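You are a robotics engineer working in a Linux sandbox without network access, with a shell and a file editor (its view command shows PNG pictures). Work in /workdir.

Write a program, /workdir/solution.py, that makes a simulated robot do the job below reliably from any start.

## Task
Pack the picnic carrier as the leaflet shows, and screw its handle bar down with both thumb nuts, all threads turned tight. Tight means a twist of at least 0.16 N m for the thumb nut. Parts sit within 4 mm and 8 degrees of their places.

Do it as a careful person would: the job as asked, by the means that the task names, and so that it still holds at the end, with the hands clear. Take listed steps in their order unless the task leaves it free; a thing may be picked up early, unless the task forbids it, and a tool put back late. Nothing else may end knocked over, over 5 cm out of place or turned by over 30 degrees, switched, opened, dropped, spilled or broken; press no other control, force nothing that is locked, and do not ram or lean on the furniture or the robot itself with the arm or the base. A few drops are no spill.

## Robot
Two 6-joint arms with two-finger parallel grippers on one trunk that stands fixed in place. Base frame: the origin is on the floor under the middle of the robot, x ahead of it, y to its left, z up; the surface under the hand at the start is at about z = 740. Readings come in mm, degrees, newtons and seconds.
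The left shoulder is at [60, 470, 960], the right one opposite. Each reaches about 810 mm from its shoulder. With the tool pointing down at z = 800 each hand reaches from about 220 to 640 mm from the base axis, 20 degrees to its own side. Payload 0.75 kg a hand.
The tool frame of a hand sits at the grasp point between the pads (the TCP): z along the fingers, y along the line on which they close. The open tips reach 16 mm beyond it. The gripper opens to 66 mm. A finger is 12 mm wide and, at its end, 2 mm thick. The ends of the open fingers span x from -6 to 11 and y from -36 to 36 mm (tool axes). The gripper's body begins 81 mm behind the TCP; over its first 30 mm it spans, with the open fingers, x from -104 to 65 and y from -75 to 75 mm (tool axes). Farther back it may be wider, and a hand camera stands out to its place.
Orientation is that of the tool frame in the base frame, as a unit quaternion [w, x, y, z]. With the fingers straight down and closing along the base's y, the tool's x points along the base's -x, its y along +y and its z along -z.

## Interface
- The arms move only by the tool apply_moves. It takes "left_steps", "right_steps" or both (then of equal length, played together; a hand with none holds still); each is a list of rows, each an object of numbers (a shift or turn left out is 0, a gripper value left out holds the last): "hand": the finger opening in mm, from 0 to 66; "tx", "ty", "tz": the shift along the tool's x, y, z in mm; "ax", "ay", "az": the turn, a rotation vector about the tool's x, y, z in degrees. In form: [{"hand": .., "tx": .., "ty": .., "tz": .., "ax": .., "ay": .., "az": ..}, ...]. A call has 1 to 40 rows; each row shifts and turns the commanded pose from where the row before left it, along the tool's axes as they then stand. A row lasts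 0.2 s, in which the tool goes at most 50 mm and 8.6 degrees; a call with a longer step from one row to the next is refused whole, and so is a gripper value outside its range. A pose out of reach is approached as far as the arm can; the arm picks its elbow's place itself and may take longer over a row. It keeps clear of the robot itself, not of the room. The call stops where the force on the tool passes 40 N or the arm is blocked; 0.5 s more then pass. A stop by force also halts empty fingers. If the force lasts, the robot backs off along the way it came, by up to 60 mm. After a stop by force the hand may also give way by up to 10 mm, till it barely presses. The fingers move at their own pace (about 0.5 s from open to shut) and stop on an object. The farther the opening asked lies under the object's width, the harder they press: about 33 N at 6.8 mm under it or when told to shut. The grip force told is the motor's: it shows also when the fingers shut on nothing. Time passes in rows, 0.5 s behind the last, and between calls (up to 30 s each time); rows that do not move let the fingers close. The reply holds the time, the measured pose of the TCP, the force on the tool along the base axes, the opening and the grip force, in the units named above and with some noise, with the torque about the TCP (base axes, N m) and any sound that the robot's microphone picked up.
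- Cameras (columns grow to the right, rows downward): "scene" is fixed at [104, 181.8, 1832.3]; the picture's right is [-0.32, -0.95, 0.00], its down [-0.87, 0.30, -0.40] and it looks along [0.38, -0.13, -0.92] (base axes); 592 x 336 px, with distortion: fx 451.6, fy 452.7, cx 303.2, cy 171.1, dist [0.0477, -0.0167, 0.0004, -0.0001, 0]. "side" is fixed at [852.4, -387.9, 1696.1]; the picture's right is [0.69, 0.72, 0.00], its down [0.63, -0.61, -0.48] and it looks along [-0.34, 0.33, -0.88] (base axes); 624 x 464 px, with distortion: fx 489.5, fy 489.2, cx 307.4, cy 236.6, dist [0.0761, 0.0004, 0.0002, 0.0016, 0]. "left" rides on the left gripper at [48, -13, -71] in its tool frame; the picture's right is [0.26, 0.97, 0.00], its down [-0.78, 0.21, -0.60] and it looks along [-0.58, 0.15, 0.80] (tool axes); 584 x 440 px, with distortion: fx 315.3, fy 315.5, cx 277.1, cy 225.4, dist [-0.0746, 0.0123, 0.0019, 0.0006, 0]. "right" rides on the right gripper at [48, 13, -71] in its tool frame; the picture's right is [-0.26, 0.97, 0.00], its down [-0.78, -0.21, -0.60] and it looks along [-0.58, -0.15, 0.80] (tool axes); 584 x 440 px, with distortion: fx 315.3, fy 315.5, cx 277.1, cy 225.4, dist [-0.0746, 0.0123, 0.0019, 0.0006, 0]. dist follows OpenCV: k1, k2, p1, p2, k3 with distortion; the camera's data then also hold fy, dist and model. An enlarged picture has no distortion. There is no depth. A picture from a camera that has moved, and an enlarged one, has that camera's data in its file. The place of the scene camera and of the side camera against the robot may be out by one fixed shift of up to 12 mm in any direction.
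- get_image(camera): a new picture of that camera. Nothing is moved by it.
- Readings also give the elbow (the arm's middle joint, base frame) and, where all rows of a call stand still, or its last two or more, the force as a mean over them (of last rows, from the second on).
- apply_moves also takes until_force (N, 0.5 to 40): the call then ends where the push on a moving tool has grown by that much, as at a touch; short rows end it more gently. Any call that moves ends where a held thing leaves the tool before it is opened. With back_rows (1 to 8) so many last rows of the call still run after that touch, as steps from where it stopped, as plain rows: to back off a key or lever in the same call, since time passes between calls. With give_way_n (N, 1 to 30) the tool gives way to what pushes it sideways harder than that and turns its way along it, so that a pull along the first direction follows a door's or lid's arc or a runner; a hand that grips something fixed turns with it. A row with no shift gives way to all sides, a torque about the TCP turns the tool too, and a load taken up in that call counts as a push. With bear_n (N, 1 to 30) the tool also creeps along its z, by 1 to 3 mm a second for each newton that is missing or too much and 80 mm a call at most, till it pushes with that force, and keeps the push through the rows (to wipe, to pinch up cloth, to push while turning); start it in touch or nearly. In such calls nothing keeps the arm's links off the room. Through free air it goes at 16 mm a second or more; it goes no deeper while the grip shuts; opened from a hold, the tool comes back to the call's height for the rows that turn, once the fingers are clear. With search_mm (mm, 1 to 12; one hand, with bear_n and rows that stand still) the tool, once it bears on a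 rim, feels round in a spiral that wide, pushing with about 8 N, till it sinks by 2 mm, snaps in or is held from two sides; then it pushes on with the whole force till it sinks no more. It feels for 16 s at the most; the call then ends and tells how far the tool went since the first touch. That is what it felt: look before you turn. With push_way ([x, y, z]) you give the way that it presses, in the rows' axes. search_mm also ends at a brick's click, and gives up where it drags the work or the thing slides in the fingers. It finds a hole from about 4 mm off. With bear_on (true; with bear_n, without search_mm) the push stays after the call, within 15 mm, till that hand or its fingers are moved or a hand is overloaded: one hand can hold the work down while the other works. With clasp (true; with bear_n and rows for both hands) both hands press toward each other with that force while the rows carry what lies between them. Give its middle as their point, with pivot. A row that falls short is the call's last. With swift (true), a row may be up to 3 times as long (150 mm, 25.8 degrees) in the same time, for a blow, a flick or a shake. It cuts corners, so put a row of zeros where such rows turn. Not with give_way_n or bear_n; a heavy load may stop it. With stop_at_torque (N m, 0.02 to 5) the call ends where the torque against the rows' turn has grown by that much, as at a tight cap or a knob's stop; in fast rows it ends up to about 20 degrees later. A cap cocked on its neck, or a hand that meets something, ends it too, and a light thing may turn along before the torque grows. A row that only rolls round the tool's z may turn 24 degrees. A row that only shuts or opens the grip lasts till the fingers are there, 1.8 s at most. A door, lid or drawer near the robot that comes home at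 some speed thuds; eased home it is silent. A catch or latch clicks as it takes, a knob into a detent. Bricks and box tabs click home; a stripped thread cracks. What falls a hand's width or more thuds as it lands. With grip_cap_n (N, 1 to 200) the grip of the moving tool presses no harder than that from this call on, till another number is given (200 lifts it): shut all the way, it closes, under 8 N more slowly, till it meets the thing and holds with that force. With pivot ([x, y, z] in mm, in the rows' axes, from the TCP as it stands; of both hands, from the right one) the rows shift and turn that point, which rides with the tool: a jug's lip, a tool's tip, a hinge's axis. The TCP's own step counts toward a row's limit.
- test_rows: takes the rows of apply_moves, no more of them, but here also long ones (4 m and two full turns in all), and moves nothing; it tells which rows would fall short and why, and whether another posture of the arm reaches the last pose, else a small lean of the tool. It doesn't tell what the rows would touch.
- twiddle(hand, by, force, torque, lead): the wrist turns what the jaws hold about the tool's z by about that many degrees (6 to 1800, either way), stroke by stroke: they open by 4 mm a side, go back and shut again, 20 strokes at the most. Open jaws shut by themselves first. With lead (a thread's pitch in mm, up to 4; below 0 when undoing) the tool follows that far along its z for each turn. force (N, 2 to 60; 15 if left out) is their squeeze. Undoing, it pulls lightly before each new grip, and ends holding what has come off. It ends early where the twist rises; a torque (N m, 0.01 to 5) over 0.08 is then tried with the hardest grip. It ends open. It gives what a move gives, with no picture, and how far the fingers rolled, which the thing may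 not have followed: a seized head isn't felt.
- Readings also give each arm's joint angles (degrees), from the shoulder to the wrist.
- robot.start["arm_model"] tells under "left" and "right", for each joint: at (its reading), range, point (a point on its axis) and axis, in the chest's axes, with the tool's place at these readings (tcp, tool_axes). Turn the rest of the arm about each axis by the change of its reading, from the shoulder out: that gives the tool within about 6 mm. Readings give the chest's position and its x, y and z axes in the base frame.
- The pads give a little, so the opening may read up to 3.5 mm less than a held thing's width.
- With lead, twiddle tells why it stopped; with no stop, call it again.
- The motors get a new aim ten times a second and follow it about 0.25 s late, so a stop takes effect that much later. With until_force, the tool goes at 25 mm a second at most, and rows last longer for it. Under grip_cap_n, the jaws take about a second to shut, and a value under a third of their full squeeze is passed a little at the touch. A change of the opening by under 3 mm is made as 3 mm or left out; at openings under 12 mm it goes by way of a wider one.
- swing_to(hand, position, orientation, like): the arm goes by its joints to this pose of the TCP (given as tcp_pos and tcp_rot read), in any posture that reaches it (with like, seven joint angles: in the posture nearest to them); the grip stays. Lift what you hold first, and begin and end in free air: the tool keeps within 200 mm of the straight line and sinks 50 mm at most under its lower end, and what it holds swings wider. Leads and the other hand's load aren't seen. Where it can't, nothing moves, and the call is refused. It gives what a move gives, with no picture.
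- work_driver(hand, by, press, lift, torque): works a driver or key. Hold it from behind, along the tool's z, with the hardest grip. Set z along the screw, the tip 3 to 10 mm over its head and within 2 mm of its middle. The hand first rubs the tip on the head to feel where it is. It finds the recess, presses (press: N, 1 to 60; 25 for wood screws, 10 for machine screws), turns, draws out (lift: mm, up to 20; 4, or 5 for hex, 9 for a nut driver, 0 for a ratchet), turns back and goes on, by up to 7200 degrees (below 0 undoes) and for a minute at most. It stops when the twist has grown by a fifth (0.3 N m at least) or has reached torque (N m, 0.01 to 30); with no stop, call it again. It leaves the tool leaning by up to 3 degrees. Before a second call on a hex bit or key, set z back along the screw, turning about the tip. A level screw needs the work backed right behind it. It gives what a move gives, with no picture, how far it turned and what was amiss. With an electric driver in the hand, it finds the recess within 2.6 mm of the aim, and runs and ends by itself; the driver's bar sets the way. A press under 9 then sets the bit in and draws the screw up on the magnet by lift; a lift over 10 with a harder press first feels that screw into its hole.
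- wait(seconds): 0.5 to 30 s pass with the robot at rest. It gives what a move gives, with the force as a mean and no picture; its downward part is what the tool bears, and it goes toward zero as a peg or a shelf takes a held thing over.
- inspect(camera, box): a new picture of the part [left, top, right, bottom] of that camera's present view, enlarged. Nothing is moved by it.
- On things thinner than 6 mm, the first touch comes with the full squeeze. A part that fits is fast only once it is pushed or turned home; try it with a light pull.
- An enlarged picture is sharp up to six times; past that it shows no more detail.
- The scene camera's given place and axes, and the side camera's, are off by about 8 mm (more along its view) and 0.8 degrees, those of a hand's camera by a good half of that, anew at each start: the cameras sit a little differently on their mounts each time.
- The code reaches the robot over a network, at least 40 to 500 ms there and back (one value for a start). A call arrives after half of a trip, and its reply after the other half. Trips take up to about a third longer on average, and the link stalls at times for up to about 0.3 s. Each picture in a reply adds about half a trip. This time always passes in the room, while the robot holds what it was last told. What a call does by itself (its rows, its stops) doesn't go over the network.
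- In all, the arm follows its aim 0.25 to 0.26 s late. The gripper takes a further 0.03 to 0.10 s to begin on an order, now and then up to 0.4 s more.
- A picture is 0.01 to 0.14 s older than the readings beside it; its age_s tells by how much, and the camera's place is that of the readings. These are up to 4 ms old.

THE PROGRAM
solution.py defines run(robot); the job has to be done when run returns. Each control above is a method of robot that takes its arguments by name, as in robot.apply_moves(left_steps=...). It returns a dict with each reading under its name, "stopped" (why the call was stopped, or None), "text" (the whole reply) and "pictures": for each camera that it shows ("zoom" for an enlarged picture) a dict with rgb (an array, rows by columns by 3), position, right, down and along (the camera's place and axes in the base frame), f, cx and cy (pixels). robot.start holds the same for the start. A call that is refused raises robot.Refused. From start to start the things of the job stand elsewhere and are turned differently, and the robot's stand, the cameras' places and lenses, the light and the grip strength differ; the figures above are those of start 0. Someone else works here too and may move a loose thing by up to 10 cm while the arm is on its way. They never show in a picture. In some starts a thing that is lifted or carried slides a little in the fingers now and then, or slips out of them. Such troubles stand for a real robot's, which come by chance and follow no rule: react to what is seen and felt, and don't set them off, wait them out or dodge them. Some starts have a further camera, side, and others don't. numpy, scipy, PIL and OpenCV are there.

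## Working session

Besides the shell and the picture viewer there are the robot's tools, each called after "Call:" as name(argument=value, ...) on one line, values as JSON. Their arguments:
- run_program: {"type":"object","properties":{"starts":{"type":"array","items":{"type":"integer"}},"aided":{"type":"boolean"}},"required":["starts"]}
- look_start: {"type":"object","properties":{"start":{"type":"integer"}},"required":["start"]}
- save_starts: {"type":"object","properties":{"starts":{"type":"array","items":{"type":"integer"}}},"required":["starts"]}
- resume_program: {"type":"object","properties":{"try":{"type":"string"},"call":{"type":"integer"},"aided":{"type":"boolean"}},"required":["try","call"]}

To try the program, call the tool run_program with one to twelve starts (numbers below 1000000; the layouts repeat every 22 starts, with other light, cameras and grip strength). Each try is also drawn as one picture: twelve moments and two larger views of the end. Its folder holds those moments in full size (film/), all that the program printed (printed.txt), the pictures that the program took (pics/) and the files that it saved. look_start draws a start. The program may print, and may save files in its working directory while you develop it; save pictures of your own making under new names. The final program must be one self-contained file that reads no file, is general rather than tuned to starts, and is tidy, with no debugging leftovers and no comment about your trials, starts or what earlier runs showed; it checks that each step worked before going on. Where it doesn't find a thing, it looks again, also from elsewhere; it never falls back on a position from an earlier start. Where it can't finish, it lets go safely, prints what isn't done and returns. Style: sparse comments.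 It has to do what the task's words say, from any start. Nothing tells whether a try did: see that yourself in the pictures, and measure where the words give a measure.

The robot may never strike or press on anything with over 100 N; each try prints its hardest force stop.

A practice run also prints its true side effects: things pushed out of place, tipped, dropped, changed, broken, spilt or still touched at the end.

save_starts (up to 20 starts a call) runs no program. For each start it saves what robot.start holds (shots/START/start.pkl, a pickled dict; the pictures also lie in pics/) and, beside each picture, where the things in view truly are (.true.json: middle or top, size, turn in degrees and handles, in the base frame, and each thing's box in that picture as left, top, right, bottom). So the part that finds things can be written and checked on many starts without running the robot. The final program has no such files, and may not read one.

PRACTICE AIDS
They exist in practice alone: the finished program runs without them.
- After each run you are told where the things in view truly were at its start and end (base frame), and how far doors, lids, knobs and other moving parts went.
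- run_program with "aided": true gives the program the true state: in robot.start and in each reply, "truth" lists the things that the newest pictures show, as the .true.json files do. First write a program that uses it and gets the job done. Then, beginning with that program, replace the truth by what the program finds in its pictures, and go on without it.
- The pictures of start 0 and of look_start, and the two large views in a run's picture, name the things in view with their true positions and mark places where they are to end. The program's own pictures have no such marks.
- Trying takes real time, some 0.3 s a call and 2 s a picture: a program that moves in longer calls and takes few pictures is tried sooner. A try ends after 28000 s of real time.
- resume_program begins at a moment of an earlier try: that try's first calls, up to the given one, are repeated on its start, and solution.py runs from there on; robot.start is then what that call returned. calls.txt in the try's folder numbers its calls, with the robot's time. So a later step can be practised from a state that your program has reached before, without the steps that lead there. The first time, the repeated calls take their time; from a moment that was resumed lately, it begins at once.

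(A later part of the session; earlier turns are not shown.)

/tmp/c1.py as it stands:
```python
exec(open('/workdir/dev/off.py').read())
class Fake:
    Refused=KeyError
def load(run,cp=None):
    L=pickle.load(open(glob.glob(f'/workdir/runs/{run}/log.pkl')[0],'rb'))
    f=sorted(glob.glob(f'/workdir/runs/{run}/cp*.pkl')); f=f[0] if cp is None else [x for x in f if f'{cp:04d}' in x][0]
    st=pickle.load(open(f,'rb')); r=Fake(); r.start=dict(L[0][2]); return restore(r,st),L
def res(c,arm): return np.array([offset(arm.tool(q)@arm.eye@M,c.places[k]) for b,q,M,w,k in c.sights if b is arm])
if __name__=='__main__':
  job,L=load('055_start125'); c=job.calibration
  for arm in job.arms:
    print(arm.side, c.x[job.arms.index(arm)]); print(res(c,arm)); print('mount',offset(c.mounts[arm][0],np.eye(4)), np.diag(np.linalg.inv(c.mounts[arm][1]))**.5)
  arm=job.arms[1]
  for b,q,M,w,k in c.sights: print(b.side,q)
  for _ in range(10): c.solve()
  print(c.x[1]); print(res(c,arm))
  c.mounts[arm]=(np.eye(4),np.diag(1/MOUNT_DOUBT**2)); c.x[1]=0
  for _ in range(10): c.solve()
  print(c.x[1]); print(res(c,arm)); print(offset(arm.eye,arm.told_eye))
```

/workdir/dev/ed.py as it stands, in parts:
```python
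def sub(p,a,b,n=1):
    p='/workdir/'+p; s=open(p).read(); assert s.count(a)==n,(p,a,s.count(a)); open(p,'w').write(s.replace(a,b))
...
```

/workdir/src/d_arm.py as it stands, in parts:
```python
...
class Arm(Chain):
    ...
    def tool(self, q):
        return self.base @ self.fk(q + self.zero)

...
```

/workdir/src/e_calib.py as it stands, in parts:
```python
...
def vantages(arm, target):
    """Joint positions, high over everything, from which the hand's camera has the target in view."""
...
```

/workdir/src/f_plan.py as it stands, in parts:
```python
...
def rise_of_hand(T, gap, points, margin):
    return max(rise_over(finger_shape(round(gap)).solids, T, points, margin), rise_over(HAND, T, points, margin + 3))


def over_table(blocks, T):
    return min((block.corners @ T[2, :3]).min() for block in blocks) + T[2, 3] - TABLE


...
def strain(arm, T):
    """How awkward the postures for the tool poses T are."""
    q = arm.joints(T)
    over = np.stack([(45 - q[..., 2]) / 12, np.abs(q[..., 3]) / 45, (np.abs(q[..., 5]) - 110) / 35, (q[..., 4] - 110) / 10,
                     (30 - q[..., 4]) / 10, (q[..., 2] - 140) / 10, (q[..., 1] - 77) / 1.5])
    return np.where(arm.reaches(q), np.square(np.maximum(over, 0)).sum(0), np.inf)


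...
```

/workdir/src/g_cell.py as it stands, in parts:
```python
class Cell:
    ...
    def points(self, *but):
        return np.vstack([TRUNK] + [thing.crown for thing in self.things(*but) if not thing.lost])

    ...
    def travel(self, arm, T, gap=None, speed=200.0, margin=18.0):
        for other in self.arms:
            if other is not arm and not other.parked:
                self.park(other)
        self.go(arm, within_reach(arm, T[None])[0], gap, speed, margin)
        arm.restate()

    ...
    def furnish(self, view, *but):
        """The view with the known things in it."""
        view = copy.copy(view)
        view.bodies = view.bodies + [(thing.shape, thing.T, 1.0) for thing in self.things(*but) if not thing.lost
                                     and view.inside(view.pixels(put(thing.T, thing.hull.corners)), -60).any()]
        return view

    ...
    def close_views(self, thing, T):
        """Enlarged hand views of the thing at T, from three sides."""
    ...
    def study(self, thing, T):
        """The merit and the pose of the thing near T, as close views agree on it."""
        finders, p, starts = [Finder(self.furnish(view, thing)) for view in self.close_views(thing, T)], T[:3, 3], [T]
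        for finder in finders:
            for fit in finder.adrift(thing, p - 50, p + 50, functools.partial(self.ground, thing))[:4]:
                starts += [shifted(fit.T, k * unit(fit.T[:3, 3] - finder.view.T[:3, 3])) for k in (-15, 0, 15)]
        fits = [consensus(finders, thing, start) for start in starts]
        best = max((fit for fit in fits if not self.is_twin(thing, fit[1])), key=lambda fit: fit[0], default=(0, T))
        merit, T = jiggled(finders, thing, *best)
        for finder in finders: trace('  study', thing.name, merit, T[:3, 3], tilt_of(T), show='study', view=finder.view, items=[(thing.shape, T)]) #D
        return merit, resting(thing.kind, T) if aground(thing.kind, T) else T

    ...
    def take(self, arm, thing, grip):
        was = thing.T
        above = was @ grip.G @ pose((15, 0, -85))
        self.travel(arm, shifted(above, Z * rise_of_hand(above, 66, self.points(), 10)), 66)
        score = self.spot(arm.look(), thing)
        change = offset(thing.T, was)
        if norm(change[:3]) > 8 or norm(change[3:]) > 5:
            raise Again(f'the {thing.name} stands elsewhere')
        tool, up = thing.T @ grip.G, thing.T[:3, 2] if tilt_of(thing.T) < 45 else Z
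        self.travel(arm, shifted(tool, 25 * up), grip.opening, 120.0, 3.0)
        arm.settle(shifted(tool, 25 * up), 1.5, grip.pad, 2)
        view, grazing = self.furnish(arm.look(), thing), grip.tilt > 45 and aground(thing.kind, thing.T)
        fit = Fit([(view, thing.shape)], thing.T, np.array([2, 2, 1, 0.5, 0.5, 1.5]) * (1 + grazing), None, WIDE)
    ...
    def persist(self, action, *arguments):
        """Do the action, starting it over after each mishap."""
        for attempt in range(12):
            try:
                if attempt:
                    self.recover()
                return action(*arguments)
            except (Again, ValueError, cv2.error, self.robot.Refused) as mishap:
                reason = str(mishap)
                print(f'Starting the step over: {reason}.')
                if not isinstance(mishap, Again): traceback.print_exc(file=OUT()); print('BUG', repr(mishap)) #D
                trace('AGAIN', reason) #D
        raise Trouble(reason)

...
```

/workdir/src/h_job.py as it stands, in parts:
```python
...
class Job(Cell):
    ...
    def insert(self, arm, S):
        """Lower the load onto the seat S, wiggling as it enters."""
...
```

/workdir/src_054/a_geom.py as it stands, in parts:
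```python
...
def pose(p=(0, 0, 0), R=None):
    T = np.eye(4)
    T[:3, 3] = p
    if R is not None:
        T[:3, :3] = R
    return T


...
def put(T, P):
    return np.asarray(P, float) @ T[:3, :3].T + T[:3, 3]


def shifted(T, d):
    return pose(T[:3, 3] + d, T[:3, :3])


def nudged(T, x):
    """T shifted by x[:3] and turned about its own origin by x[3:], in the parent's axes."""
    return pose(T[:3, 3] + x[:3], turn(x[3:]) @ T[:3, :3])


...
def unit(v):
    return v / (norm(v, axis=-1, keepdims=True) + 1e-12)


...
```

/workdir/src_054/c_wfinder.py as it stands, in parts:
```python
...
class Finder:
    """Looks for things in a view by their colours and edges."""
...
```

```bash
cd /workdir && grep -v "search \|register\|searched" runs/056_start20/trace.txt | cut -c1-150 | head -150
```

```text
56 MOVE cup [620.86  -6.58] [ 730. -350.] 12.24 [ 4.5  0.  12. ]
59 spot cup 0.00 0.00 [0. 0. 0. 0. 0. 0.] 0.00
63   near cup 0 0.71 206 [ 0.03 -0.74  0.42 -0.1  -0.    0.  ]
67 took cup right tilt 48.00 gap 39.20 [-0.33 -0.16 -0.    0.06  0.03  0.21] q [ 39.  79.  35.  14.  17. -18.]
70   held 0.76 193 [-0.59 -0.01 -0.28 -0.06 -0.32  0.07] gap 39.20
72   down [ 1.22  1.57  0.61  0.07 -0.29  0.05]
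77 spot cup 0.44 0.58 [ 2.7   1.87  0.31  0.   -0.01  0.  ] 1.01
77 MOVE cup [ 732.7  -348.13] [ 780.35 -323.98] 16.24 [ 4.5  0.  12. ]
80 spot cup 0.39 0.64 [ 0.03  0.    0.1  -0.    0.   -0.  ] 1.01
85   near cup 0.64 0.61 202 [-0.57 -0.78  0.59 -0.19 -0.15 -0.  ]
89 took cup right tilt 48.00 gap 38.80 [ 0.64 -0.39  0.42  0.13  0.16 -0.23] q [  2.  76.  41.  54.  37. -80.]
92   held 0.69 203 [ 1.59  0.12  0.26  0.13 -0.32 -0.14] gap 38.80
94   down [ 2.62 -0.    2.92  0.04 -0.37 -0.01]
99 spot cup 0.49 0.61 [ 3.27  0.33  0.09  0.   -0.    0.  ] 1.03
100 MOVE cup [ 783.62 -323.65] [ 730. -350.] 17.94 [ 4.5  0.  12. ]
103 spot cup 0.07 0.14 [ 0.86  6.74 -0.01  0.    0.   -0.  ] 1.00
103 AGAIN the cup is not as it was
115   leads [(0.56, [702.0, -315.0, 740.0], 0), (0.55, [702.0, -315.0, 739.0], 0)]
127   study cup 0.58 [ 701.52 -315.18  740.5 ] 0.16
127   study cup 0.58 [ 701.52 -315.18  740.5 ] 0.16
127   study cup 0.58 [ 701.52 -315.18  740.5 ] 0.16
127 MOVE cup [ 701.52 -315.18] [ 730. -350.] 3.10 [ 3.  0. 10.]
130 spot cup 0.60 0.66 [ 0.36 -0.28 -0.02 -0.   -0.   -0.  ] 1.01
134   near cup 0.66 0.60 201 [ 0.07  0.37  0.54 -0.09 -0.02 -0.  ]
137 took cup right tilt 30.00 gap 39.80 [-0.03  0.53  0.2   0.11 -0.26 -0.19] q [14. 70. 45.  1. 33. -4.]
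140   held 0.62 217 [ 0.55 -0.07 -0.32 -0.02 -0.34  0.01] gap 39.80
142   down [ 0.46  1.19  0.28  0.11 -0.2   0.03]
147 spot cup 0.53 0.60 [ 0.48  0.83  0.18 -0.01 -0.   -0.01] 1.01
147 MOVE cup [ 730.48 -349.17] [ 786.23 -322.79] 19.94 [ 4.5  0.  12. ]
150 spot cup 0.33 0.58 [ 0.76  1.31  0.15 -0.    0.   -0.02] 0.99
154   near cup 0.58 0.57 186 [-0.99 -0.77  0.49 -0.3   0.02 -0.  ]
157 took cup right tilt 54.00 gap 38.50 [ 0.5   0.55  1.08 -0.36  0.21  0.09] q [  1.  75.  47.  69.  35. -96.]
160   held 0.68 169 [ 0.28  0.02  0.56 -0.32  0.25  0.45] gap 38.50
162   down [ 1.19  1.36  0.78  0.54 -0.43 -0.17]
167 spot cup 0.29 0.52 [ 2.84  3.    0.24  0.   -0.01 -0.  ] 1.00
168 MOVE cup [ 789.07 -319.79] [ 730. -350.] 27.90 [ 4.5  0.  19.5]
171 spot cup 0.31 0.41 [ 6.66  1.86  0.07 -0.    0.    0.  ] 0.96
175   near cup 0.41 0.20 200 [-0.51 -0.6   1.31  0.13  0.09 -0.  ]
178 took cup right tilt 54.00 gap 38.80 [-0.85  0.81 -0.15  0.    0.04 -0.01] q [ 12.  81.  32.  14.  11. -18.]
181   held 0.73 181 [ 4.    0.18 -5.85 -0.13 -1.17  0.17] gap 38.50
183   down [ 2.35 -0.61  1.05 -0.5  -0.6   0.17]
188 spot cup 0.46 0.59 [ 3.48  0.02  0.23  0.   -0.01  0.  ] 1.02
188 MOVE cup [ 733.48 -349.98] [ 792.11 -321.59] 29.73 [ 4.5  0.  19.5]
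191 spot cup 0.34 0.56 [ 0.52  0.24  0.1  -0.    0.   -0.01] 0.99
195   near cup 0.56 0.60 189 [-1.29 -0.79  0.64 -0.28  0.06 -0.  ]
198 took cup right tilt 54.00 gap 37.50 [ 1.34  0.13  0.73 -0.02 -0.13  0.24] q [  1.  74.  47.  70.  36. -97.]
201   held 0.75 168 [ 1.82 -0.12  0.81  0.11 -0.25 -0.16] gap 37.50
203   down [ 0.82  1.93  0.71  0.25 -0.23 -0.22]
208 spot cup 0.30 0.53 [ 3.29  3.66  0.19 -0.   -0.01 -0.  ] 1.01
209 MOVE cup [ 795.4  -317.93] [ 730. -350.] inf None
209 MOVE cup [ 795.4  -317.93] [ 640. -370.] inf None
209 MOVE nut [ 478.89 -115.35] [ 730. -350.] 4.24 [ 3.  0. 10.]
212 spot nut 0.46 0.56 [ 0.46 -0.11 -0.03 -0.   -0.   -0.  ] 1.00
216   near nut 0.56 0.49 132 [ 0.14  0.68  0.08  0.   -0.01  0.  ]
219 took nut right tilt 30.00 gap 26.20 [-0.1   0.03  0.76 -0.06 -0.23  0.1 ] q [ 32.  58.  71.  38.  40. -87.]
222   held 0.51 133 [ 0.91  0.02  1.08 -0.07 -0.1   0.04] gap 26.20
224   down [ 0.55  0.66  0.16  0.01 -0.19 -0.03]
229 spot nut 0.26 0.42 [ 0.46  0.5   0.   -0.    0.    0.  ] 1.00
229 MOVE nut [ 730.46 -349.5 ] [ 770.55 -325.96] 10.64 [ 4.5  0.  12. ]
232 spot nut 0.27 0.54 [ 0.41  0.69  0.01  0.   -0.    0.  ] 1.01
236   near nut 0.54 0.40 143 [-0.38  0.1   0.48 -0.11  0.01  0.  ]
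241 took nut right tilt 48.00 gap 26.20 [-0.02  1.07  0.49 -0.09 -0.15  0.2 ] q [  2.  75.  42.  54.  36. -81.]
244   held 0.48 149 [-1.32 -0.09 -0.21  0.02 -0.12 -0.02] gap 26.20
246   down [ 2.43 -2.09  1.44  0.04 -0.69 -0.07]
251 spot nut 0.29 0.38 [ 5.96 -1.68  0.01 -0.   -0.    0.  ] 0.84
252 MOVE nut [ 776.5  -327.64] [ 730. -350.] 14.12 [ 4.5  0.  12. ]
255 spot nut 0.27 0.53 [ 0.51  1.08  0.03 -0.    0.    0.  ] 0.86
259   near nut 0.53 0.37 122 [-1.14 -0.76  0.29  0.01  0.04 -0.  ]
262 took nut right tilt 48.00 gap 26.00 [-0.49 -0.32  0.06 -0.09 -0.11 -0.12] q [ 11.  80.  34.   8.  18. -11.]
265   held 0.54 153 [-0.43 -0.01 -0.08  0.06  0.01 -0.07] gap 26.00
267   down [ 2.57 -1.93  0.69 -0.34 -0.5  -0.14]
272 spot nut 0.32 0.46 [ 3.52 -2.13  0.03  0.   -0.    0.  ] 0.98
272 MOVE nut [ 733.52 -352.13] [ 778.39 -324.38] 16.36 [ 4.5  0.  12. ]
275 spot nut 0.34 0.54 [ 0.77  0.62  0.01 -0.    0.    0.  ] 1.00
280   near nut 0.54 0.44 144 [-0.82 -0.5   0.32 -0.02 -0.05  0.  ]
283 took nut right tilt 48.00 gap 25.80 [-0.06 -0.22  0.69  0.07 -0.05  0.03] q [  2.  76.  41.  54.  37. -81.]
286   held 0.44 145 [ 0.02 -0.08  0.65 -0.04  0.13  0.05] gap 25.80
288   down [ 1.79 -1.33  0.61  0.45 -0.56 -0.65]
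293 spot nut 0.21 0.30 [ 1.67 -0.8   0.01 -0.    0.   -0.  ] 0.52
294 MOVE nut [ 780.06 -325.17] [ 730. -350.] 18.04 [ 4.5  0.  12. ]
297 spot nut 0.25 0.50 [0.29 0.57 0.01 0.   0.   0.  ] 0.75
302   near nut 0.50 0.33 103 [-0.14 -0.36  0.23 -0.04  0.08  0.  ]
305 took nut right tilt 48.00 gap 25.80 [ 0.34  0.04  0.72 -0.   -0.07  0.02] q [ 11.  81.  31.   7.  19. -11.]
308   held 0.52 157 [ 0.55  0.04 -1.11 -0.13  0.55  0.15] gap 25.80
310   down [ 1.76 -0.56  1.02 -0.06 -0.33  0.09]
315 spot nut 0.33 0.44 [ 3.41 -0.51  0.01  0.    0.    0.  ] 0.98
315 MOVE nut [ 733.41 -350.51] [ 784.27 -323.18] 20.59 [ 4.5  0.  12. ]
318 spot nut 0.26 0.52 [ 0.79  0.51  0.03 -0.   -0.   -0.  ] 1.00
322   near nut 0.52 0.50 157 [-0.94 -1.01  0.6  -0.08  0.03 -0.  ]
325 took nut right tilt 54.00 gap 25.80 [ 0.83  0.81  0.35 -0.04  0.07  0.32] q [  1.  76.  44.  67.  36. -94.]
328   held 0.53 151 [ 1.77 -0.03  0.74 -0.02  0.35  0.03] gap 25.80
330   down [ 1.29  0.2   0.64  0.11 -0.3  -0.39]
335 spot nut 0.00 0.00 [0. 0. 0. 0. 0. 0.] 0.00
336 MOVE nut [ 784.27 -323.18] [ 730. -350.] 20.66 [ 4.5  0.  12. ]
339 spot nut 0.13 0.18 [-0.89 -6.64  0.   -0.    0.   -0.  ] 0.70
339 AGAIN the nut is not as it was
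351   leads [(0.39, [783.0, -313.0, 768.0], 22)]
363   study nut 0.14 [ 793.79 -318.54  767.88] 105.77
363   study nut 0.14 [ 793.79 -318.54  767.88] 105.77
363   study nut 0.14 [ 793.79 -318.54  767.88] 105.77
374   leads []
377   leads [(0.29, [650.0, -233.0, 762.0], 91)]
389   study nut 0.22 [ 631.22 -203.82  785.59] 107.55
389   study nut 0.22 [ 631.22 -203.82  785.59] 107.55
389   study nut 0.22 [ 631.22 -203.82  785.59] 107.55
389 put right nut 107.55 inf None None
392 spot bar 0.37 0.52 [-0.7  -0.3  -0.15 -0.02 -0.02  0.01] 0.94
396   near bar 0.52 0.75 206 [ 0.33 -0.52 -0.2  -0.06 -0.19 -0.02]
400 took bar right tilt 18.03 gap 10.00 [ 0.16  0.02 -1.39 -0.   -0.06  0.09] q [ 26.  67.  41.   7.  53. -84.]
403   held 0.79 156 [ 0.24  0.08 -0.99  1.58 -0.08 -0.07] gap 10.00
405   down [ 1.38  3.75  0.33  0.69  0.05 -0.13]
410 spot bar 0.50 0.67 [ 1.5   5.68 -0.01 -0.01 -0.02 -0.42] 1.03
410 put right nut 107.55 10.57 1 90.00
413 spot nut 0.02 0.04 [-4.04 -0.78  0.08 -0.    0.01  0.  ] 1.00
413 AGAIN the nut is not as it was
425   leads [(0.23, [777.0, -322.0, 741.0], 24)]
Traceback (most recent call last):
  File "solution.py", line 2378, in run
    JOB.append(job); (resume if RESUMED else Job.work)(job); print('FINISHED', f'real {time.time() - T0:.0f}')
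                     ~~~~~~~~~~~~~~~~~~~~~~~~~~~~~~~~~^^^^^
  File "solution.py", line 2399, in resume
    self.persist(move, part, home)
    ~~~~~~~~~~~~^^^^^^^^^^^^^^^^^^
  File "solution.py", line 1858, in persist
    self.recover()
    ~~~~~~~~~~~~^^
  File "solution.py", line 2183, in recover
    super().recover()
    ~~~~~~~~~~~~~~~^^
  File "solution.py", line 1848, in recover
    self.search([self.leaflet] + self.parts)
    ~~~~~~~~~~~^^^^^^^^^^^^^^^^^^^^^^^^^^^^^
  File "solution.py", line 1564, in search
    merit, T = self.seek(finder, view, thing)
               ~~~~~~~~~^^^^^^^^^^^^^^^^^^^^^
  File "solution.py", line 1553, in seek
    return self.track_down(finder, thing, fit)
           ~~~~~~~~~~~~~~~^^^^^^^^^^^^^^^^^^^^
  File "solution.py", line 1533, in track_down
    merit, T = self.study(thing, lead.T)
               ~~~~~~~~~~^^^^^^^^^^^^^^^
  File "solution.py", line 1519, in study
    fits = [consensus(finders, thing, start) for start in starts]
            ~~~~~~~~~^^^^^^^^^^^^^^^^^^^^^^^
  File "solution.py", line 657, in consensus
    T = Fit([(finder.view, thing.shape) for finder in finders], start, ADRIFT, None, WIDE).T
        ~~~^^^^^^^^^^^^^^^^^^^^^^^^^^^^^^^^^^^^^^^^^^^^^^^^^^^^^^^^^^^^^^^^^^^^^^^^^^^^^^^
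  File "solution.py", line 458, in __init__
    prior, contrast = T if prior is None else prior, sights[0][1].contrast
                                                     ~~~~~~^^^
```

```bash
cd /workdir && grep "search " runs/056_start20/trace.txt | cut -c1-150; ls runs/056_start20/o03[3-6]*; python3 mont.py /tmp/m.png 2 1 runs/056_start20/o0339_*spot.jpg runs/056_start20/o0363_*study.jpg; grep -n "def vantages" -A9 src/e_calib.py
```

```text
115 search cup 0.56 [ 701.98 -314.7   740.  ] 0.00
351 search nut None None None
374 search nut None None None
377 search nut None None None
425 search nut None None None
runs/056_start20/o0335_4spot.jpg
runs/056_start20/o0339_5spot.jpg
runs/056_start20/o0351_6reg.jpg
runs/056_start20/o0363_0search.jpg
runs/056_start20/o0363_7study.jpg
runs/056_start20/o0363_8study.jpg
runs/056_start20/o0363_9study.jpg
18:def vantages(arm, target):
19-    """Joint positions, high over everything, from which the hand's camera has the target in view."""
20-    eyes = np.array([(x, target[1] + y, z) for x in range(250, 560, 75) for y in range(-300, 301, 75) for z in (1070, 1130)])
21-    T = looking(arm, eyes[norm(eyes - target, axis=1) < 430], target)
22-    q = arm.joints(T)
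23-    return q[arm.reaches(q) & (q[:, 2] > 30) & (np.abs(q[:, 3]) < 45) & (np.abs(q[:, 5]) < 145) & (T[:, 2, 2] < -0.8)
24-             & (T[:, 2, 3] > 985) & (T[:, 0, 3] < 560)]
25-
26-
27-def telling_views(arm, F, count):
```

View /tmp/m.png

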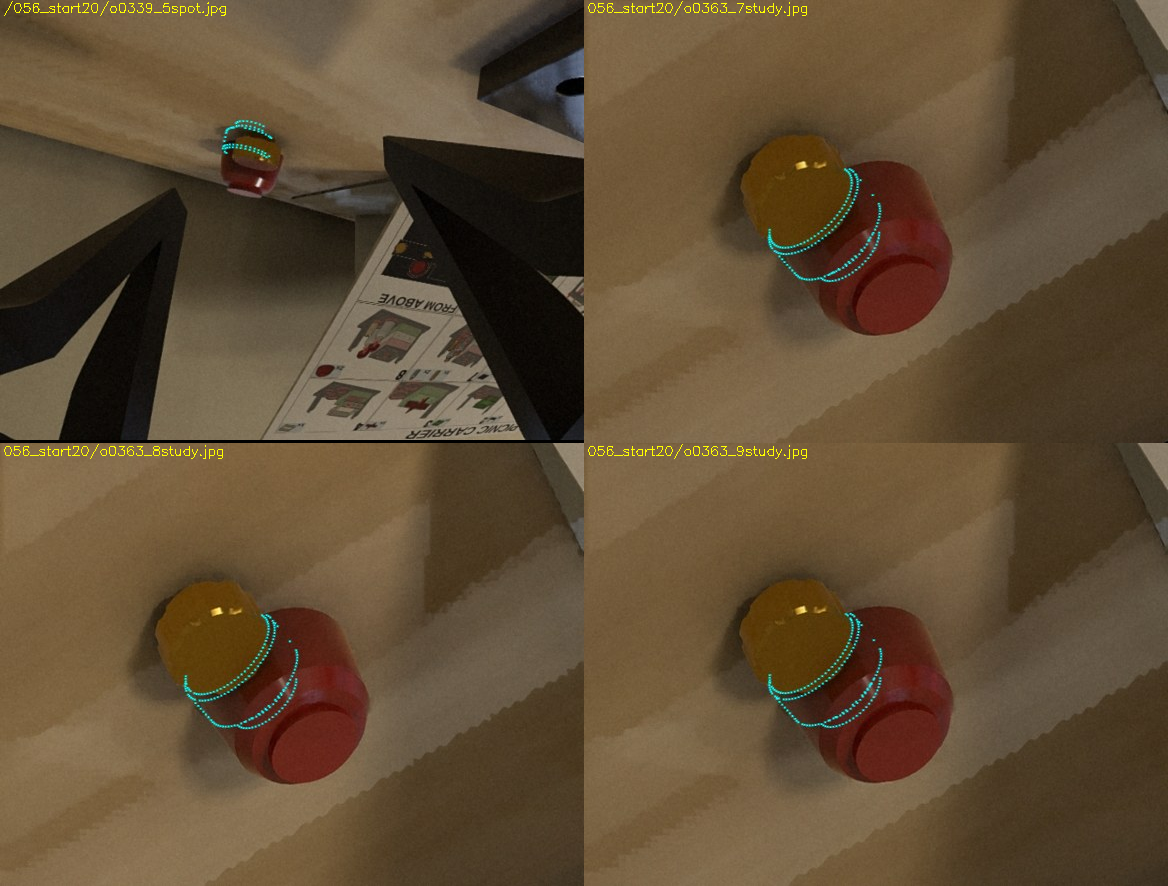

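```bash
cd /workdir && cat > /tmp/e5.py <<'E'
import sys; sys.path.insert(0,'/workdir/dev')
from ed import *
sub('src/e_calib.py',"""    eyes = np.array([(x, target[1] + y, z) for x in range(250, 560, 75) for y in range(-300, 301, 75) for z in (1070, 1130)])
""","""    far = int(np.clip(target[0] - 80, 560, 650))
    eyes = np.array([(x, target[1] + y, z) for x in range(250, far, 75) for y in range(-300, 301, 75) for z in (1070, 1130)])
""")
sub('src/e_calib.py',"(T[:, 0, 3] < 560)]","(T[:, 0, 3] < far)]")
sub('src/f_plan.py',"""def over_table(blocks, T):""","""def raised(arm, T, target, points):
    \"\"\"The tool pose T raised over the points. A leaning hand dips as it rises, to keep the target in its camera's view.\"\"\"
    sight, up = target - put(T, arm.eye[:3, 3]), Z * rise_of_hand(T, 66, points, 10)
    dip = np.degrees(np.cross(unit(sight), unit(sight - up))) * (T[2, 2] > -0.8)
    T = nudged(T, np.r_[up, dip])
    return shifted(T, Z * rise_of_hand(T, 66, points, 10))


def over_table(blocks, T):""")
sub('src/g_cell.py',"""        above = was @ grip.G @ pose((15, 0, -85))
        self.travel(arm, shifted(above, Z * rise_of_hand(above, 66, self.points(), 10)), 66)
""","""        self.travel(arm, raised(arm, was @ grip.G @ pose((15, 0, -85)), put(was @ grip.G, grip.pad), self.points()), 66)
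""")
sub('src/g_cell.py',"""        finders, p, starts = [Finder(self.furnish(view, thing)) for view in self.close_views(thing, T)], T[:3, 3], [T]
""","""        finders = [Finder(self.furnish(view, thing)) for view in self.close_views(thing, T)]
        p, starts = T[:3, 3], [T] if finders else []
""")
E
python3 /tmp/e5.py; cat > /tmp/c4.py <<'E'
exec(open('/tmp/c1.py').read().split("if __name__")[0])
job,L=load('055_start20',472)
for x in range(300,860,70):
    print(x,[len(vantages(job.arms[int(y<0)],np.array([x,y,750.]))) for y in range(-600,701,100)])
print(job.close_views.__doc__)
T=job.arms[0].tool(np.zeros((0,6))); print(T.shape, strain(job.arms[0],T).shape)
E
python3 /tmp/c4.py
```

```text
300 [424, 436, 427, 402, 347, 250, 131, 206, 276, 321, 346, 359, 349, 313]
370 [475, 495, 480, 445, 376, 282, 152, 237, 317, 372, 404, 417, 401, 348]
440 [446, 469, 460, 419, 347, 248, 136, 212, 292, 356, 390, 394, 377, 321]
510 [378, 413, 399, 353, 285, 209, 111, 190, 260, 313, 343, 355, 328, 284]
580 [254, 274, 270, 238, 191, 134, 62, 120, 175, 212, 241, 244, 227, 191]
650 [139, 148, 147, 132, 108, 71, 27, 62, 96, 118, 137, 135, 126, 107]
720 [96, 104, 102, 90, 64, 33, 8, 32, 59, 82, 94, 98, 90, 70]
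790 [31, 37, 36, 31, 19, 8, 0, 6, 17, 27, 32, 34, 30, 21]
Enlarged hand views of the thing at T, from three sides.
(0, 4, 4) (0,)
```

```bash
cd /workdir && sed -i 's/except (Again, ValueError, cv2.error, self.robot.Refused) as mishap/except (Again, ValueError, IndexError, cv2.error, self.robot.Refused) as mishap/' src/g_cell.py && cat dev/sim.py; ./build.sh dev
```

```text
exec(open('/workdir/dev/off.py').read())
import lay
checkpoint=lambda *a:None
trace=lambda *a,**k:None
Arm.look=lambda s:None
def clear_of(j,part,T,gap):
    P=put(T,shadow(put(pose(R=T[:3,:3]),part.hull.corners))@T[:3,:3])[:,:2]
    return cKDTree(j.points(part)[:,:2]).query(P)[0].min()>gap and not any(o.holds(np.r_[T[:2,3],TABLE+5],0) for o in j.things(part)) and P[:,0].min()>205
class Dry(Job):
    def take(s,arm,t,g):
        if s.moves and s.rng.random()<s.moves and t is not s.frame:
            for _ in range(100):
                a=s.rng.uniform(0,6.3); T=shifted(t.T,s.rng.uniform(55,95)*np.array([np.cos(a),np.sin(a),0]))
                if aground(t.kind,t.T) and clear_of(s,t,T,15) and min(norm(T[:3,3]+15*Z-b.shoulder) for b in s.arms)<735:
                    t.T=T; s.moves=0; s.out.append(f'MOVED {t.name} {T[:2,3].round()}'); raise Again('moved')
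        arm.load=t; t.grip=g; t.held=inv(g.G); s.out.append(f'{t.name[:5]}:{arm.side[0]}{g.tilt:.0f}'); s.count+=1
    def slip(s,arm,goal):
        t=arm.load
        if s.slips and s.rng.random()<s.slips:
            S=stances(t.kind); S=S[0] if s.rng.random()<0.4 else S[s.rng.integers(len(S))]; p=t.T[:3,3]+s.rng.uniform(0.15,1)*(goal-t.T)[:3,3]
            for k in range(400):
                T=level((*(p[:2]+s.rng.normal(0,10+k/3+25*(S[2,2]<.5),2)),TABLE),s.rng.uniform(0,360))@S
                if clear_of(s,t,T,1): break
            t.T=T; t.shaken=True; arm.load=None; s.slips*=0.5; s.out.append(f'SLIP {t.name} {T[:2,3].round()} tilt {tilt_of(T):.0f} {np.degrees(np.arctan2(T[1,2],T[0,2])):.0f}'); raise Again('slip')
    def put_down(s,arm,T,g): s.slip(arm,T); arm.load.T=resting(arm.load.kind,T); arm.load=None; s.out[-1]+='v'
    def calibrate(s,n): s.calibration.sights=[1]
    def search(s,w):
        for t in w: t.lost=t.T is None
    def carry_frame(s,path): s.frame.T=path[-1]; s.out.append(f'FRAME{path[-1][:2,3].round()}{yaw_of(path[-1]):.0f}')
    def pack(s,name,seats):
        arm,seat,g=s.fetch(name,seats); t=arm.load; T=s.frame.T@pose(seat); s.slip(arm,T)
        t.seat=pose(seat); t.T=T; arm.load=None
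    def tighten(s,n): n.tight=True
    def check_stack(s): pass
    def travel(s,*a): pass
    def see_carrier(s,*a): pass
    def park_both(s): pass
    def clear_hand(s,a): pass
def dry(n,seed,moves,slips):
    st=pickle.load(open(f'/workdir/shots/{n}/start.pkl','rb')); j=Dry(type('R',(),{'start':st,'Refused':KeyError})); j.out=[]; t0=time.time()
    j.rng=np.random.default_rng(seed*100+n); j.moves,j.slips,j.count=moves,slips,0; e=j.rng.normal(0,4,3)*[1,1,0]*bool(seed)
    for a in j.arms: a.zero=j.rng.normal(0,1,6)*[1,.5,.5,2.5,2.5,1]*bool(seed)
    for t in lay.things(n):
        if t['name']=='leaflet': continue
        x=next(x for x in [j.frame]+j.parts if x.name==NAME.get(t['name'],t['name']) and x.lost); x.T=shifted(truth_pose(t),e); x.lost=False
    j.leaflet.T=level((max(t.T[0,3]+t.radius for t in j.parts if t.kind!='bar')+130,0,TABLE),0); j.leaflet.lost=False
    j.measure_desk(); j.calibrate(0); j.prepare=lambda:None; ok='ok'
    try: j.work()
    except Trouble as e: ok='TROUBLE '+str(e)
    return j,ok,time.time()-t0
if __name__=='__main__':
    seeds,moves,slips=eval(sys.argv[1]),float(sys.argv[2]),float(sys.argv[3])
    for seed in seeds:
        for n in eval(sys.argv[4]):
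            j,ok,t=dry(n,seed,moves,slips)
            print(n,seed,f'{t:.0f}s',j.count,ok,*[o for o in j.out if o[:4] in ('SLIP','MOVE','FRAM') or len(sys.argv)>5],flush=True)
```

```bash
cd /workdir && ls && ls dev src && cat build.sh && cat dev/sim.py && cat dev/lay.py && ls shots | head -50 && ls runs | tail -20
```

```text
build.sh
dev
final_054.py
lay.py
mont.py
pics
runs
shots
solution.py
src
src_032
src_037
src_040
src_043
src_047
src_053
src_054
start0
dev:
a_geom.py
acc.py
aim.py
aim2.py
att.py
b1.py
b2.py
bundle.py
c1.py
c2.py
c3.py
c4.py
car.py
car2.py
cen.py
col.py
crop.py
drop.py
drop2.py
drop3.py
dry.py
dry2.py
ed.py
f0.py
f1.py
f2.py
far.py
fs.py
g1.py
g2.py
h2.py
h3.py
h4.py
h5.py
hl.py
hop.py
hs.py
j1.py
k1.py
k2.py
k3.py
k4.py
k5.py
k6.py
labx.py
lay.pkl
lay.py
lg.py
m1.py
m2.py
main.py
mkstate.py
mnt.py
mv.py
n1.py
n2.py
n3.py
n4.py
n5.py
n6.py
n7.py
n8.py
off.py
p1.py
p2.py
q1.py
q10.py
q2.py
q3.py
q4.py
q5.py
q6.py
q7.py
q8.py
q9.py
rec.py
rect.py
rep.sh
sim.py
slips.py
sp.py
st.py
st016.pkl
state.py
t1.py
t2.py
tc.py
tg.py
tn.py
tools.py
tr.py
tv.py
tw.py
tw2.py
tx.py
ty.py
tz.py
x1.py
x2.py
x3.py
x4.py
xb.py
xbar.py
xlib.py
xtop.py
xtop2.py
xtop3.py
y1.py
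y2.py
y3.py
y4.py
y5.py
y6.py
y7.py
y8.py
y9.py
z1.py

src:
a_geom.py
b_parts.py
c_vision.py
c_wfinder.py
d_arm.py
e_calib.py
f_plan.py
g_cell.py
h_job.py
z_main.py
#!/bin/sh
# usage: build.sh dev [checkpoint.pkl] [extra.py] | build.sh
cd /workdir
if [ -n "$1" ]; then
  cat src/[a-y]_*.py dev/main.py $3 > solution.py
  [ -n "$2" ] && [ "$2" != - ] && python3 -c "import sys,zlib,base64;print('STATE=%r'%base64.b64encode(zlib.compress(open('$2','rb').read())))" >> solution.py
else cat src/[a-z]_*.py | grep -v '#D$' > solution.py; fi
python3 -c "import ast;ast.parse(open('solution.py').read())"
exec(open('/workdir/dev/off.py').read())
import lay
checkpoint=lambda *a:None
trace=lambda *a,**k:None
Arm.look=lambda s:None
def clear_of(j,part,T,gap):
    P=put(T,shadow(put(pose(R=T[:3,:3]),part.hull.corners))@T[:3,:3])[:,:2]
    return cKDTree(j.points(part)[:,:2]).query(P)[0].min()>gap and not any(o.holds(np.r_[T[:2,3],TABLE+5],0) for o in j.things(part)) and P[:,0].min()>205
class Dry(Job):
    def take(s,arm,t,g):
        if s.moves and s.rng.random()<s.moves and t is not s.frame:
            for _ in range(100):
                a=s.rng.uniform(0,6.3); T=shifted(t.T,s.rng.uniform(55,95)*np.array([np.cos(a),np.sin(a),0]))
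                if aground(t.kind,t.T) and clear_of(s,t,T,15) and min(norm(T[:3,3]+15*Z-b.shoulder) for b in s.arms)<735:
                    t.T=T; s.moves=0; s.out.append(f'MOVED {t.name} {T[:2,3].round()}'); raise Again('moved')
        arm.load=t; t.grip=g; t.held=inv(g.G); s.out.append(f'{t.name[:5]}:{arm.side[0]}{g.tilt:.0f}'); s.count+=1
    def slip(s,arm,goal):
        t=arm.load
        if s.slips and s.rng.random()<s.slips:
            S=stances(t.kind); S=S[0] if s.rng.random()<0.4 else S[s.rng.integers(len(S))]; p=t.T[:3,3]+s.rng.uniform(0.15,1)*(goal-t.T)[:3,3]
            for k in range(400):
                T=level((*(p[:2]+s.rng.normal(0,10+k/3+25*(S[2,2]<.5),2)),TABLE),s.rng.uniform(0,360))@S
                if clear_of(s,t,T,1): break
            t.T=T; t.shaken=True; arm.load=None; s.slips*=0.5; s.out.append(f'SLIP {t.name} {T[:2,3].round()} tilt {tilt_of(T):.0f} {np.degrees(np.arctan2(T[1,2],T[0,2])):.0f}'); raise Again('slip')
    def put_down(s,arm,T,g): s.slip(arm,T); arm.load.T=resting(arm.load.kind,T); arm.load=None; s.out[-1]+='v'
    def calibrate(s,n): s.calibration.sights=[1]
    def search(s,w):
        for t in w: t.lost=t.T is None
    def carry_frame(s,path): s.frame.T=path[-1]; s.out.append(f'FRAME{path[-1][:2,3].round()}{yaw_of(path[-1]):.0f}')
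    def pack(s,name,seats):
        arm,seat,g=s.fetch(name,seats); t=arm.load; T=s.frame.T@pose(seat); s.slip(arm,T)
        t.seat=pose(seat); t.T=T; arm.load=None
    def tighten(s,n): n.tight=True
    def check_stack(s): pass
    def travel(s,*a): pass
    def see_carrier(s,*a): pass
    def park_both(s): pass
    def clear_hand(s,a): pass
def dry(n,seed,moves,slips):
    st=pickle.load(open(f'/workdir/shots/{n}/start.pkl','rb')); j=Dry(type('R',(),{'start':st,'Refused':KeyError})); j.out=[]; t0=time.time()
    j.rng=np.random.default_rng(seed*100+n); j.moves,j.slips,j.count=moves,slips,0; e=j.rng.normal(0,4,3)*[1,1,0]*bool(seed)
    for a in j.arms: a.zero=j.rng.normal(0,1,6)*[1,.5,.5,2.5,2.5,1]*bool(seed)
    for t in lay.things(n):
        if t['name']=='leaflet': continue
        x=next(x for x in [j.frame]+j.parts if x.name==NAME.get(t['name'],t['name']) and x.lost); x.T=shifted(truth_pose(t),e); x.lost=False
    j.leaflet.T=level((max(t.T[0,3]+t.radius for t in j.parts if t.kind!='bar')+130,0,TABLE),0); j.leaflet.lost=False
    j.measure_desk(); j.calibrate(0); j.prepare=lambda:None; ok='ok'
    try: j.work()
    except Trouble as e: ok='TROUBLE '+str(e)
    return j,ok,time.time()-t0
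if __name__=='__main__':
    seeds,moves,slips=eval(sys.argv[1]),float(sys.argv[2]),float(sys.argv[3])
    for seed in seeds:
        for n in eval(sys.argv[4]):
            j,ok,t=dry(n,seed,moves,slips)
            print(n,seed,f'{t:.0f}s',j.count,ok,*[o for o in j.out if o[:4] in ('SLIP','MOVE','FRAM') or len(sys.argv)>5],flush=True)
exec(open('/workdir/dev/off.py').read())
def layouts():
    out={}
    for f in sorted(glob.glob('/workdir/shots/*/pics/*scene.true.json')+glob.glob('/workdir/shots/*/*scene.true.json')):
        pass
    for r in sorted(glob.glob('/workdir/runs/0[3-9]*')):
        n=int(r.split('start')[1])%22
        if os.path.exists(r+'/log.pkl') and len(out.get(n,()))<14:
            L=pickle.load(open(r+'/log.pkl','rb'))
            if 'truth' in L[0][2] and L[0][2].get('time',1)<0.5 and len(L[0][2]['truth'])>len(out.get(n,())): out[n]=L[0][2]['truth']
    return out
if __name__=='__main__':
    lay=layouts(); pickle.dump(lay,open('/workdir/dev/lay.pkl','wb')); print({k:len(v) for k,v in sorted(lay.items())}); print(lay[20][0])
    rows=collections.defaultdict(list)
    for n,ts in lay.items():
        for t in ts:
            p=np.array(t['centre']); rows[NAME.get(t['name'],t['name']).split()[-1]].append((round(np.hypot(p[0]-60,abs(p[1])-470)),n,int(p[0]),int(p[1])))
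    for k,v in rows.items(): print(k,len(v),sorted(v)[::-1][:7])
    im=np.full((700,1400,3),255,np.uint8); col=dict(cup=(0,0,255),nut=(0,160,220),flask=(128,128,128),shaker=(0,200,200),bar=(0,0,0),divider=(255,0,255),tier=(0,200,0),lid=(255,0,0),frame=(120,0,120))
    f=lambda x,y:(int(700-y),int(900-x))
    for y in (470,-470):
        for r in (600,700,750): cv2.circle(im,f(60,y),r,(200,200,200))
    for k,v in rows.items():
        for _,n,x,y in v:
            if k in col: cv2.circle(im,f(x,y),5,col[k],-1)
    for x in range(300,900,100): cv2.putText(im,str(x),f(x,690),0,.5,(0,0,0))
    cv2.imwrite('/tmp/m.png',im)
0
1
10
11
12
13
14
15
16
17
18
19
2
22
23
24
25
26
27
28
29
3
30
31
32
33
34
35
36
37
38
39
4
40
41
5
6
7
8
9
053_start107
053_start110
053_start111
053_start118
053_start119
054_start120
054_start121
054_start122
054_start123
054_start124
054_start125
054_start126
054_start127
054_start128
054_start129
054_start20
054_start21
055_start125
055_start20
056_start20
```

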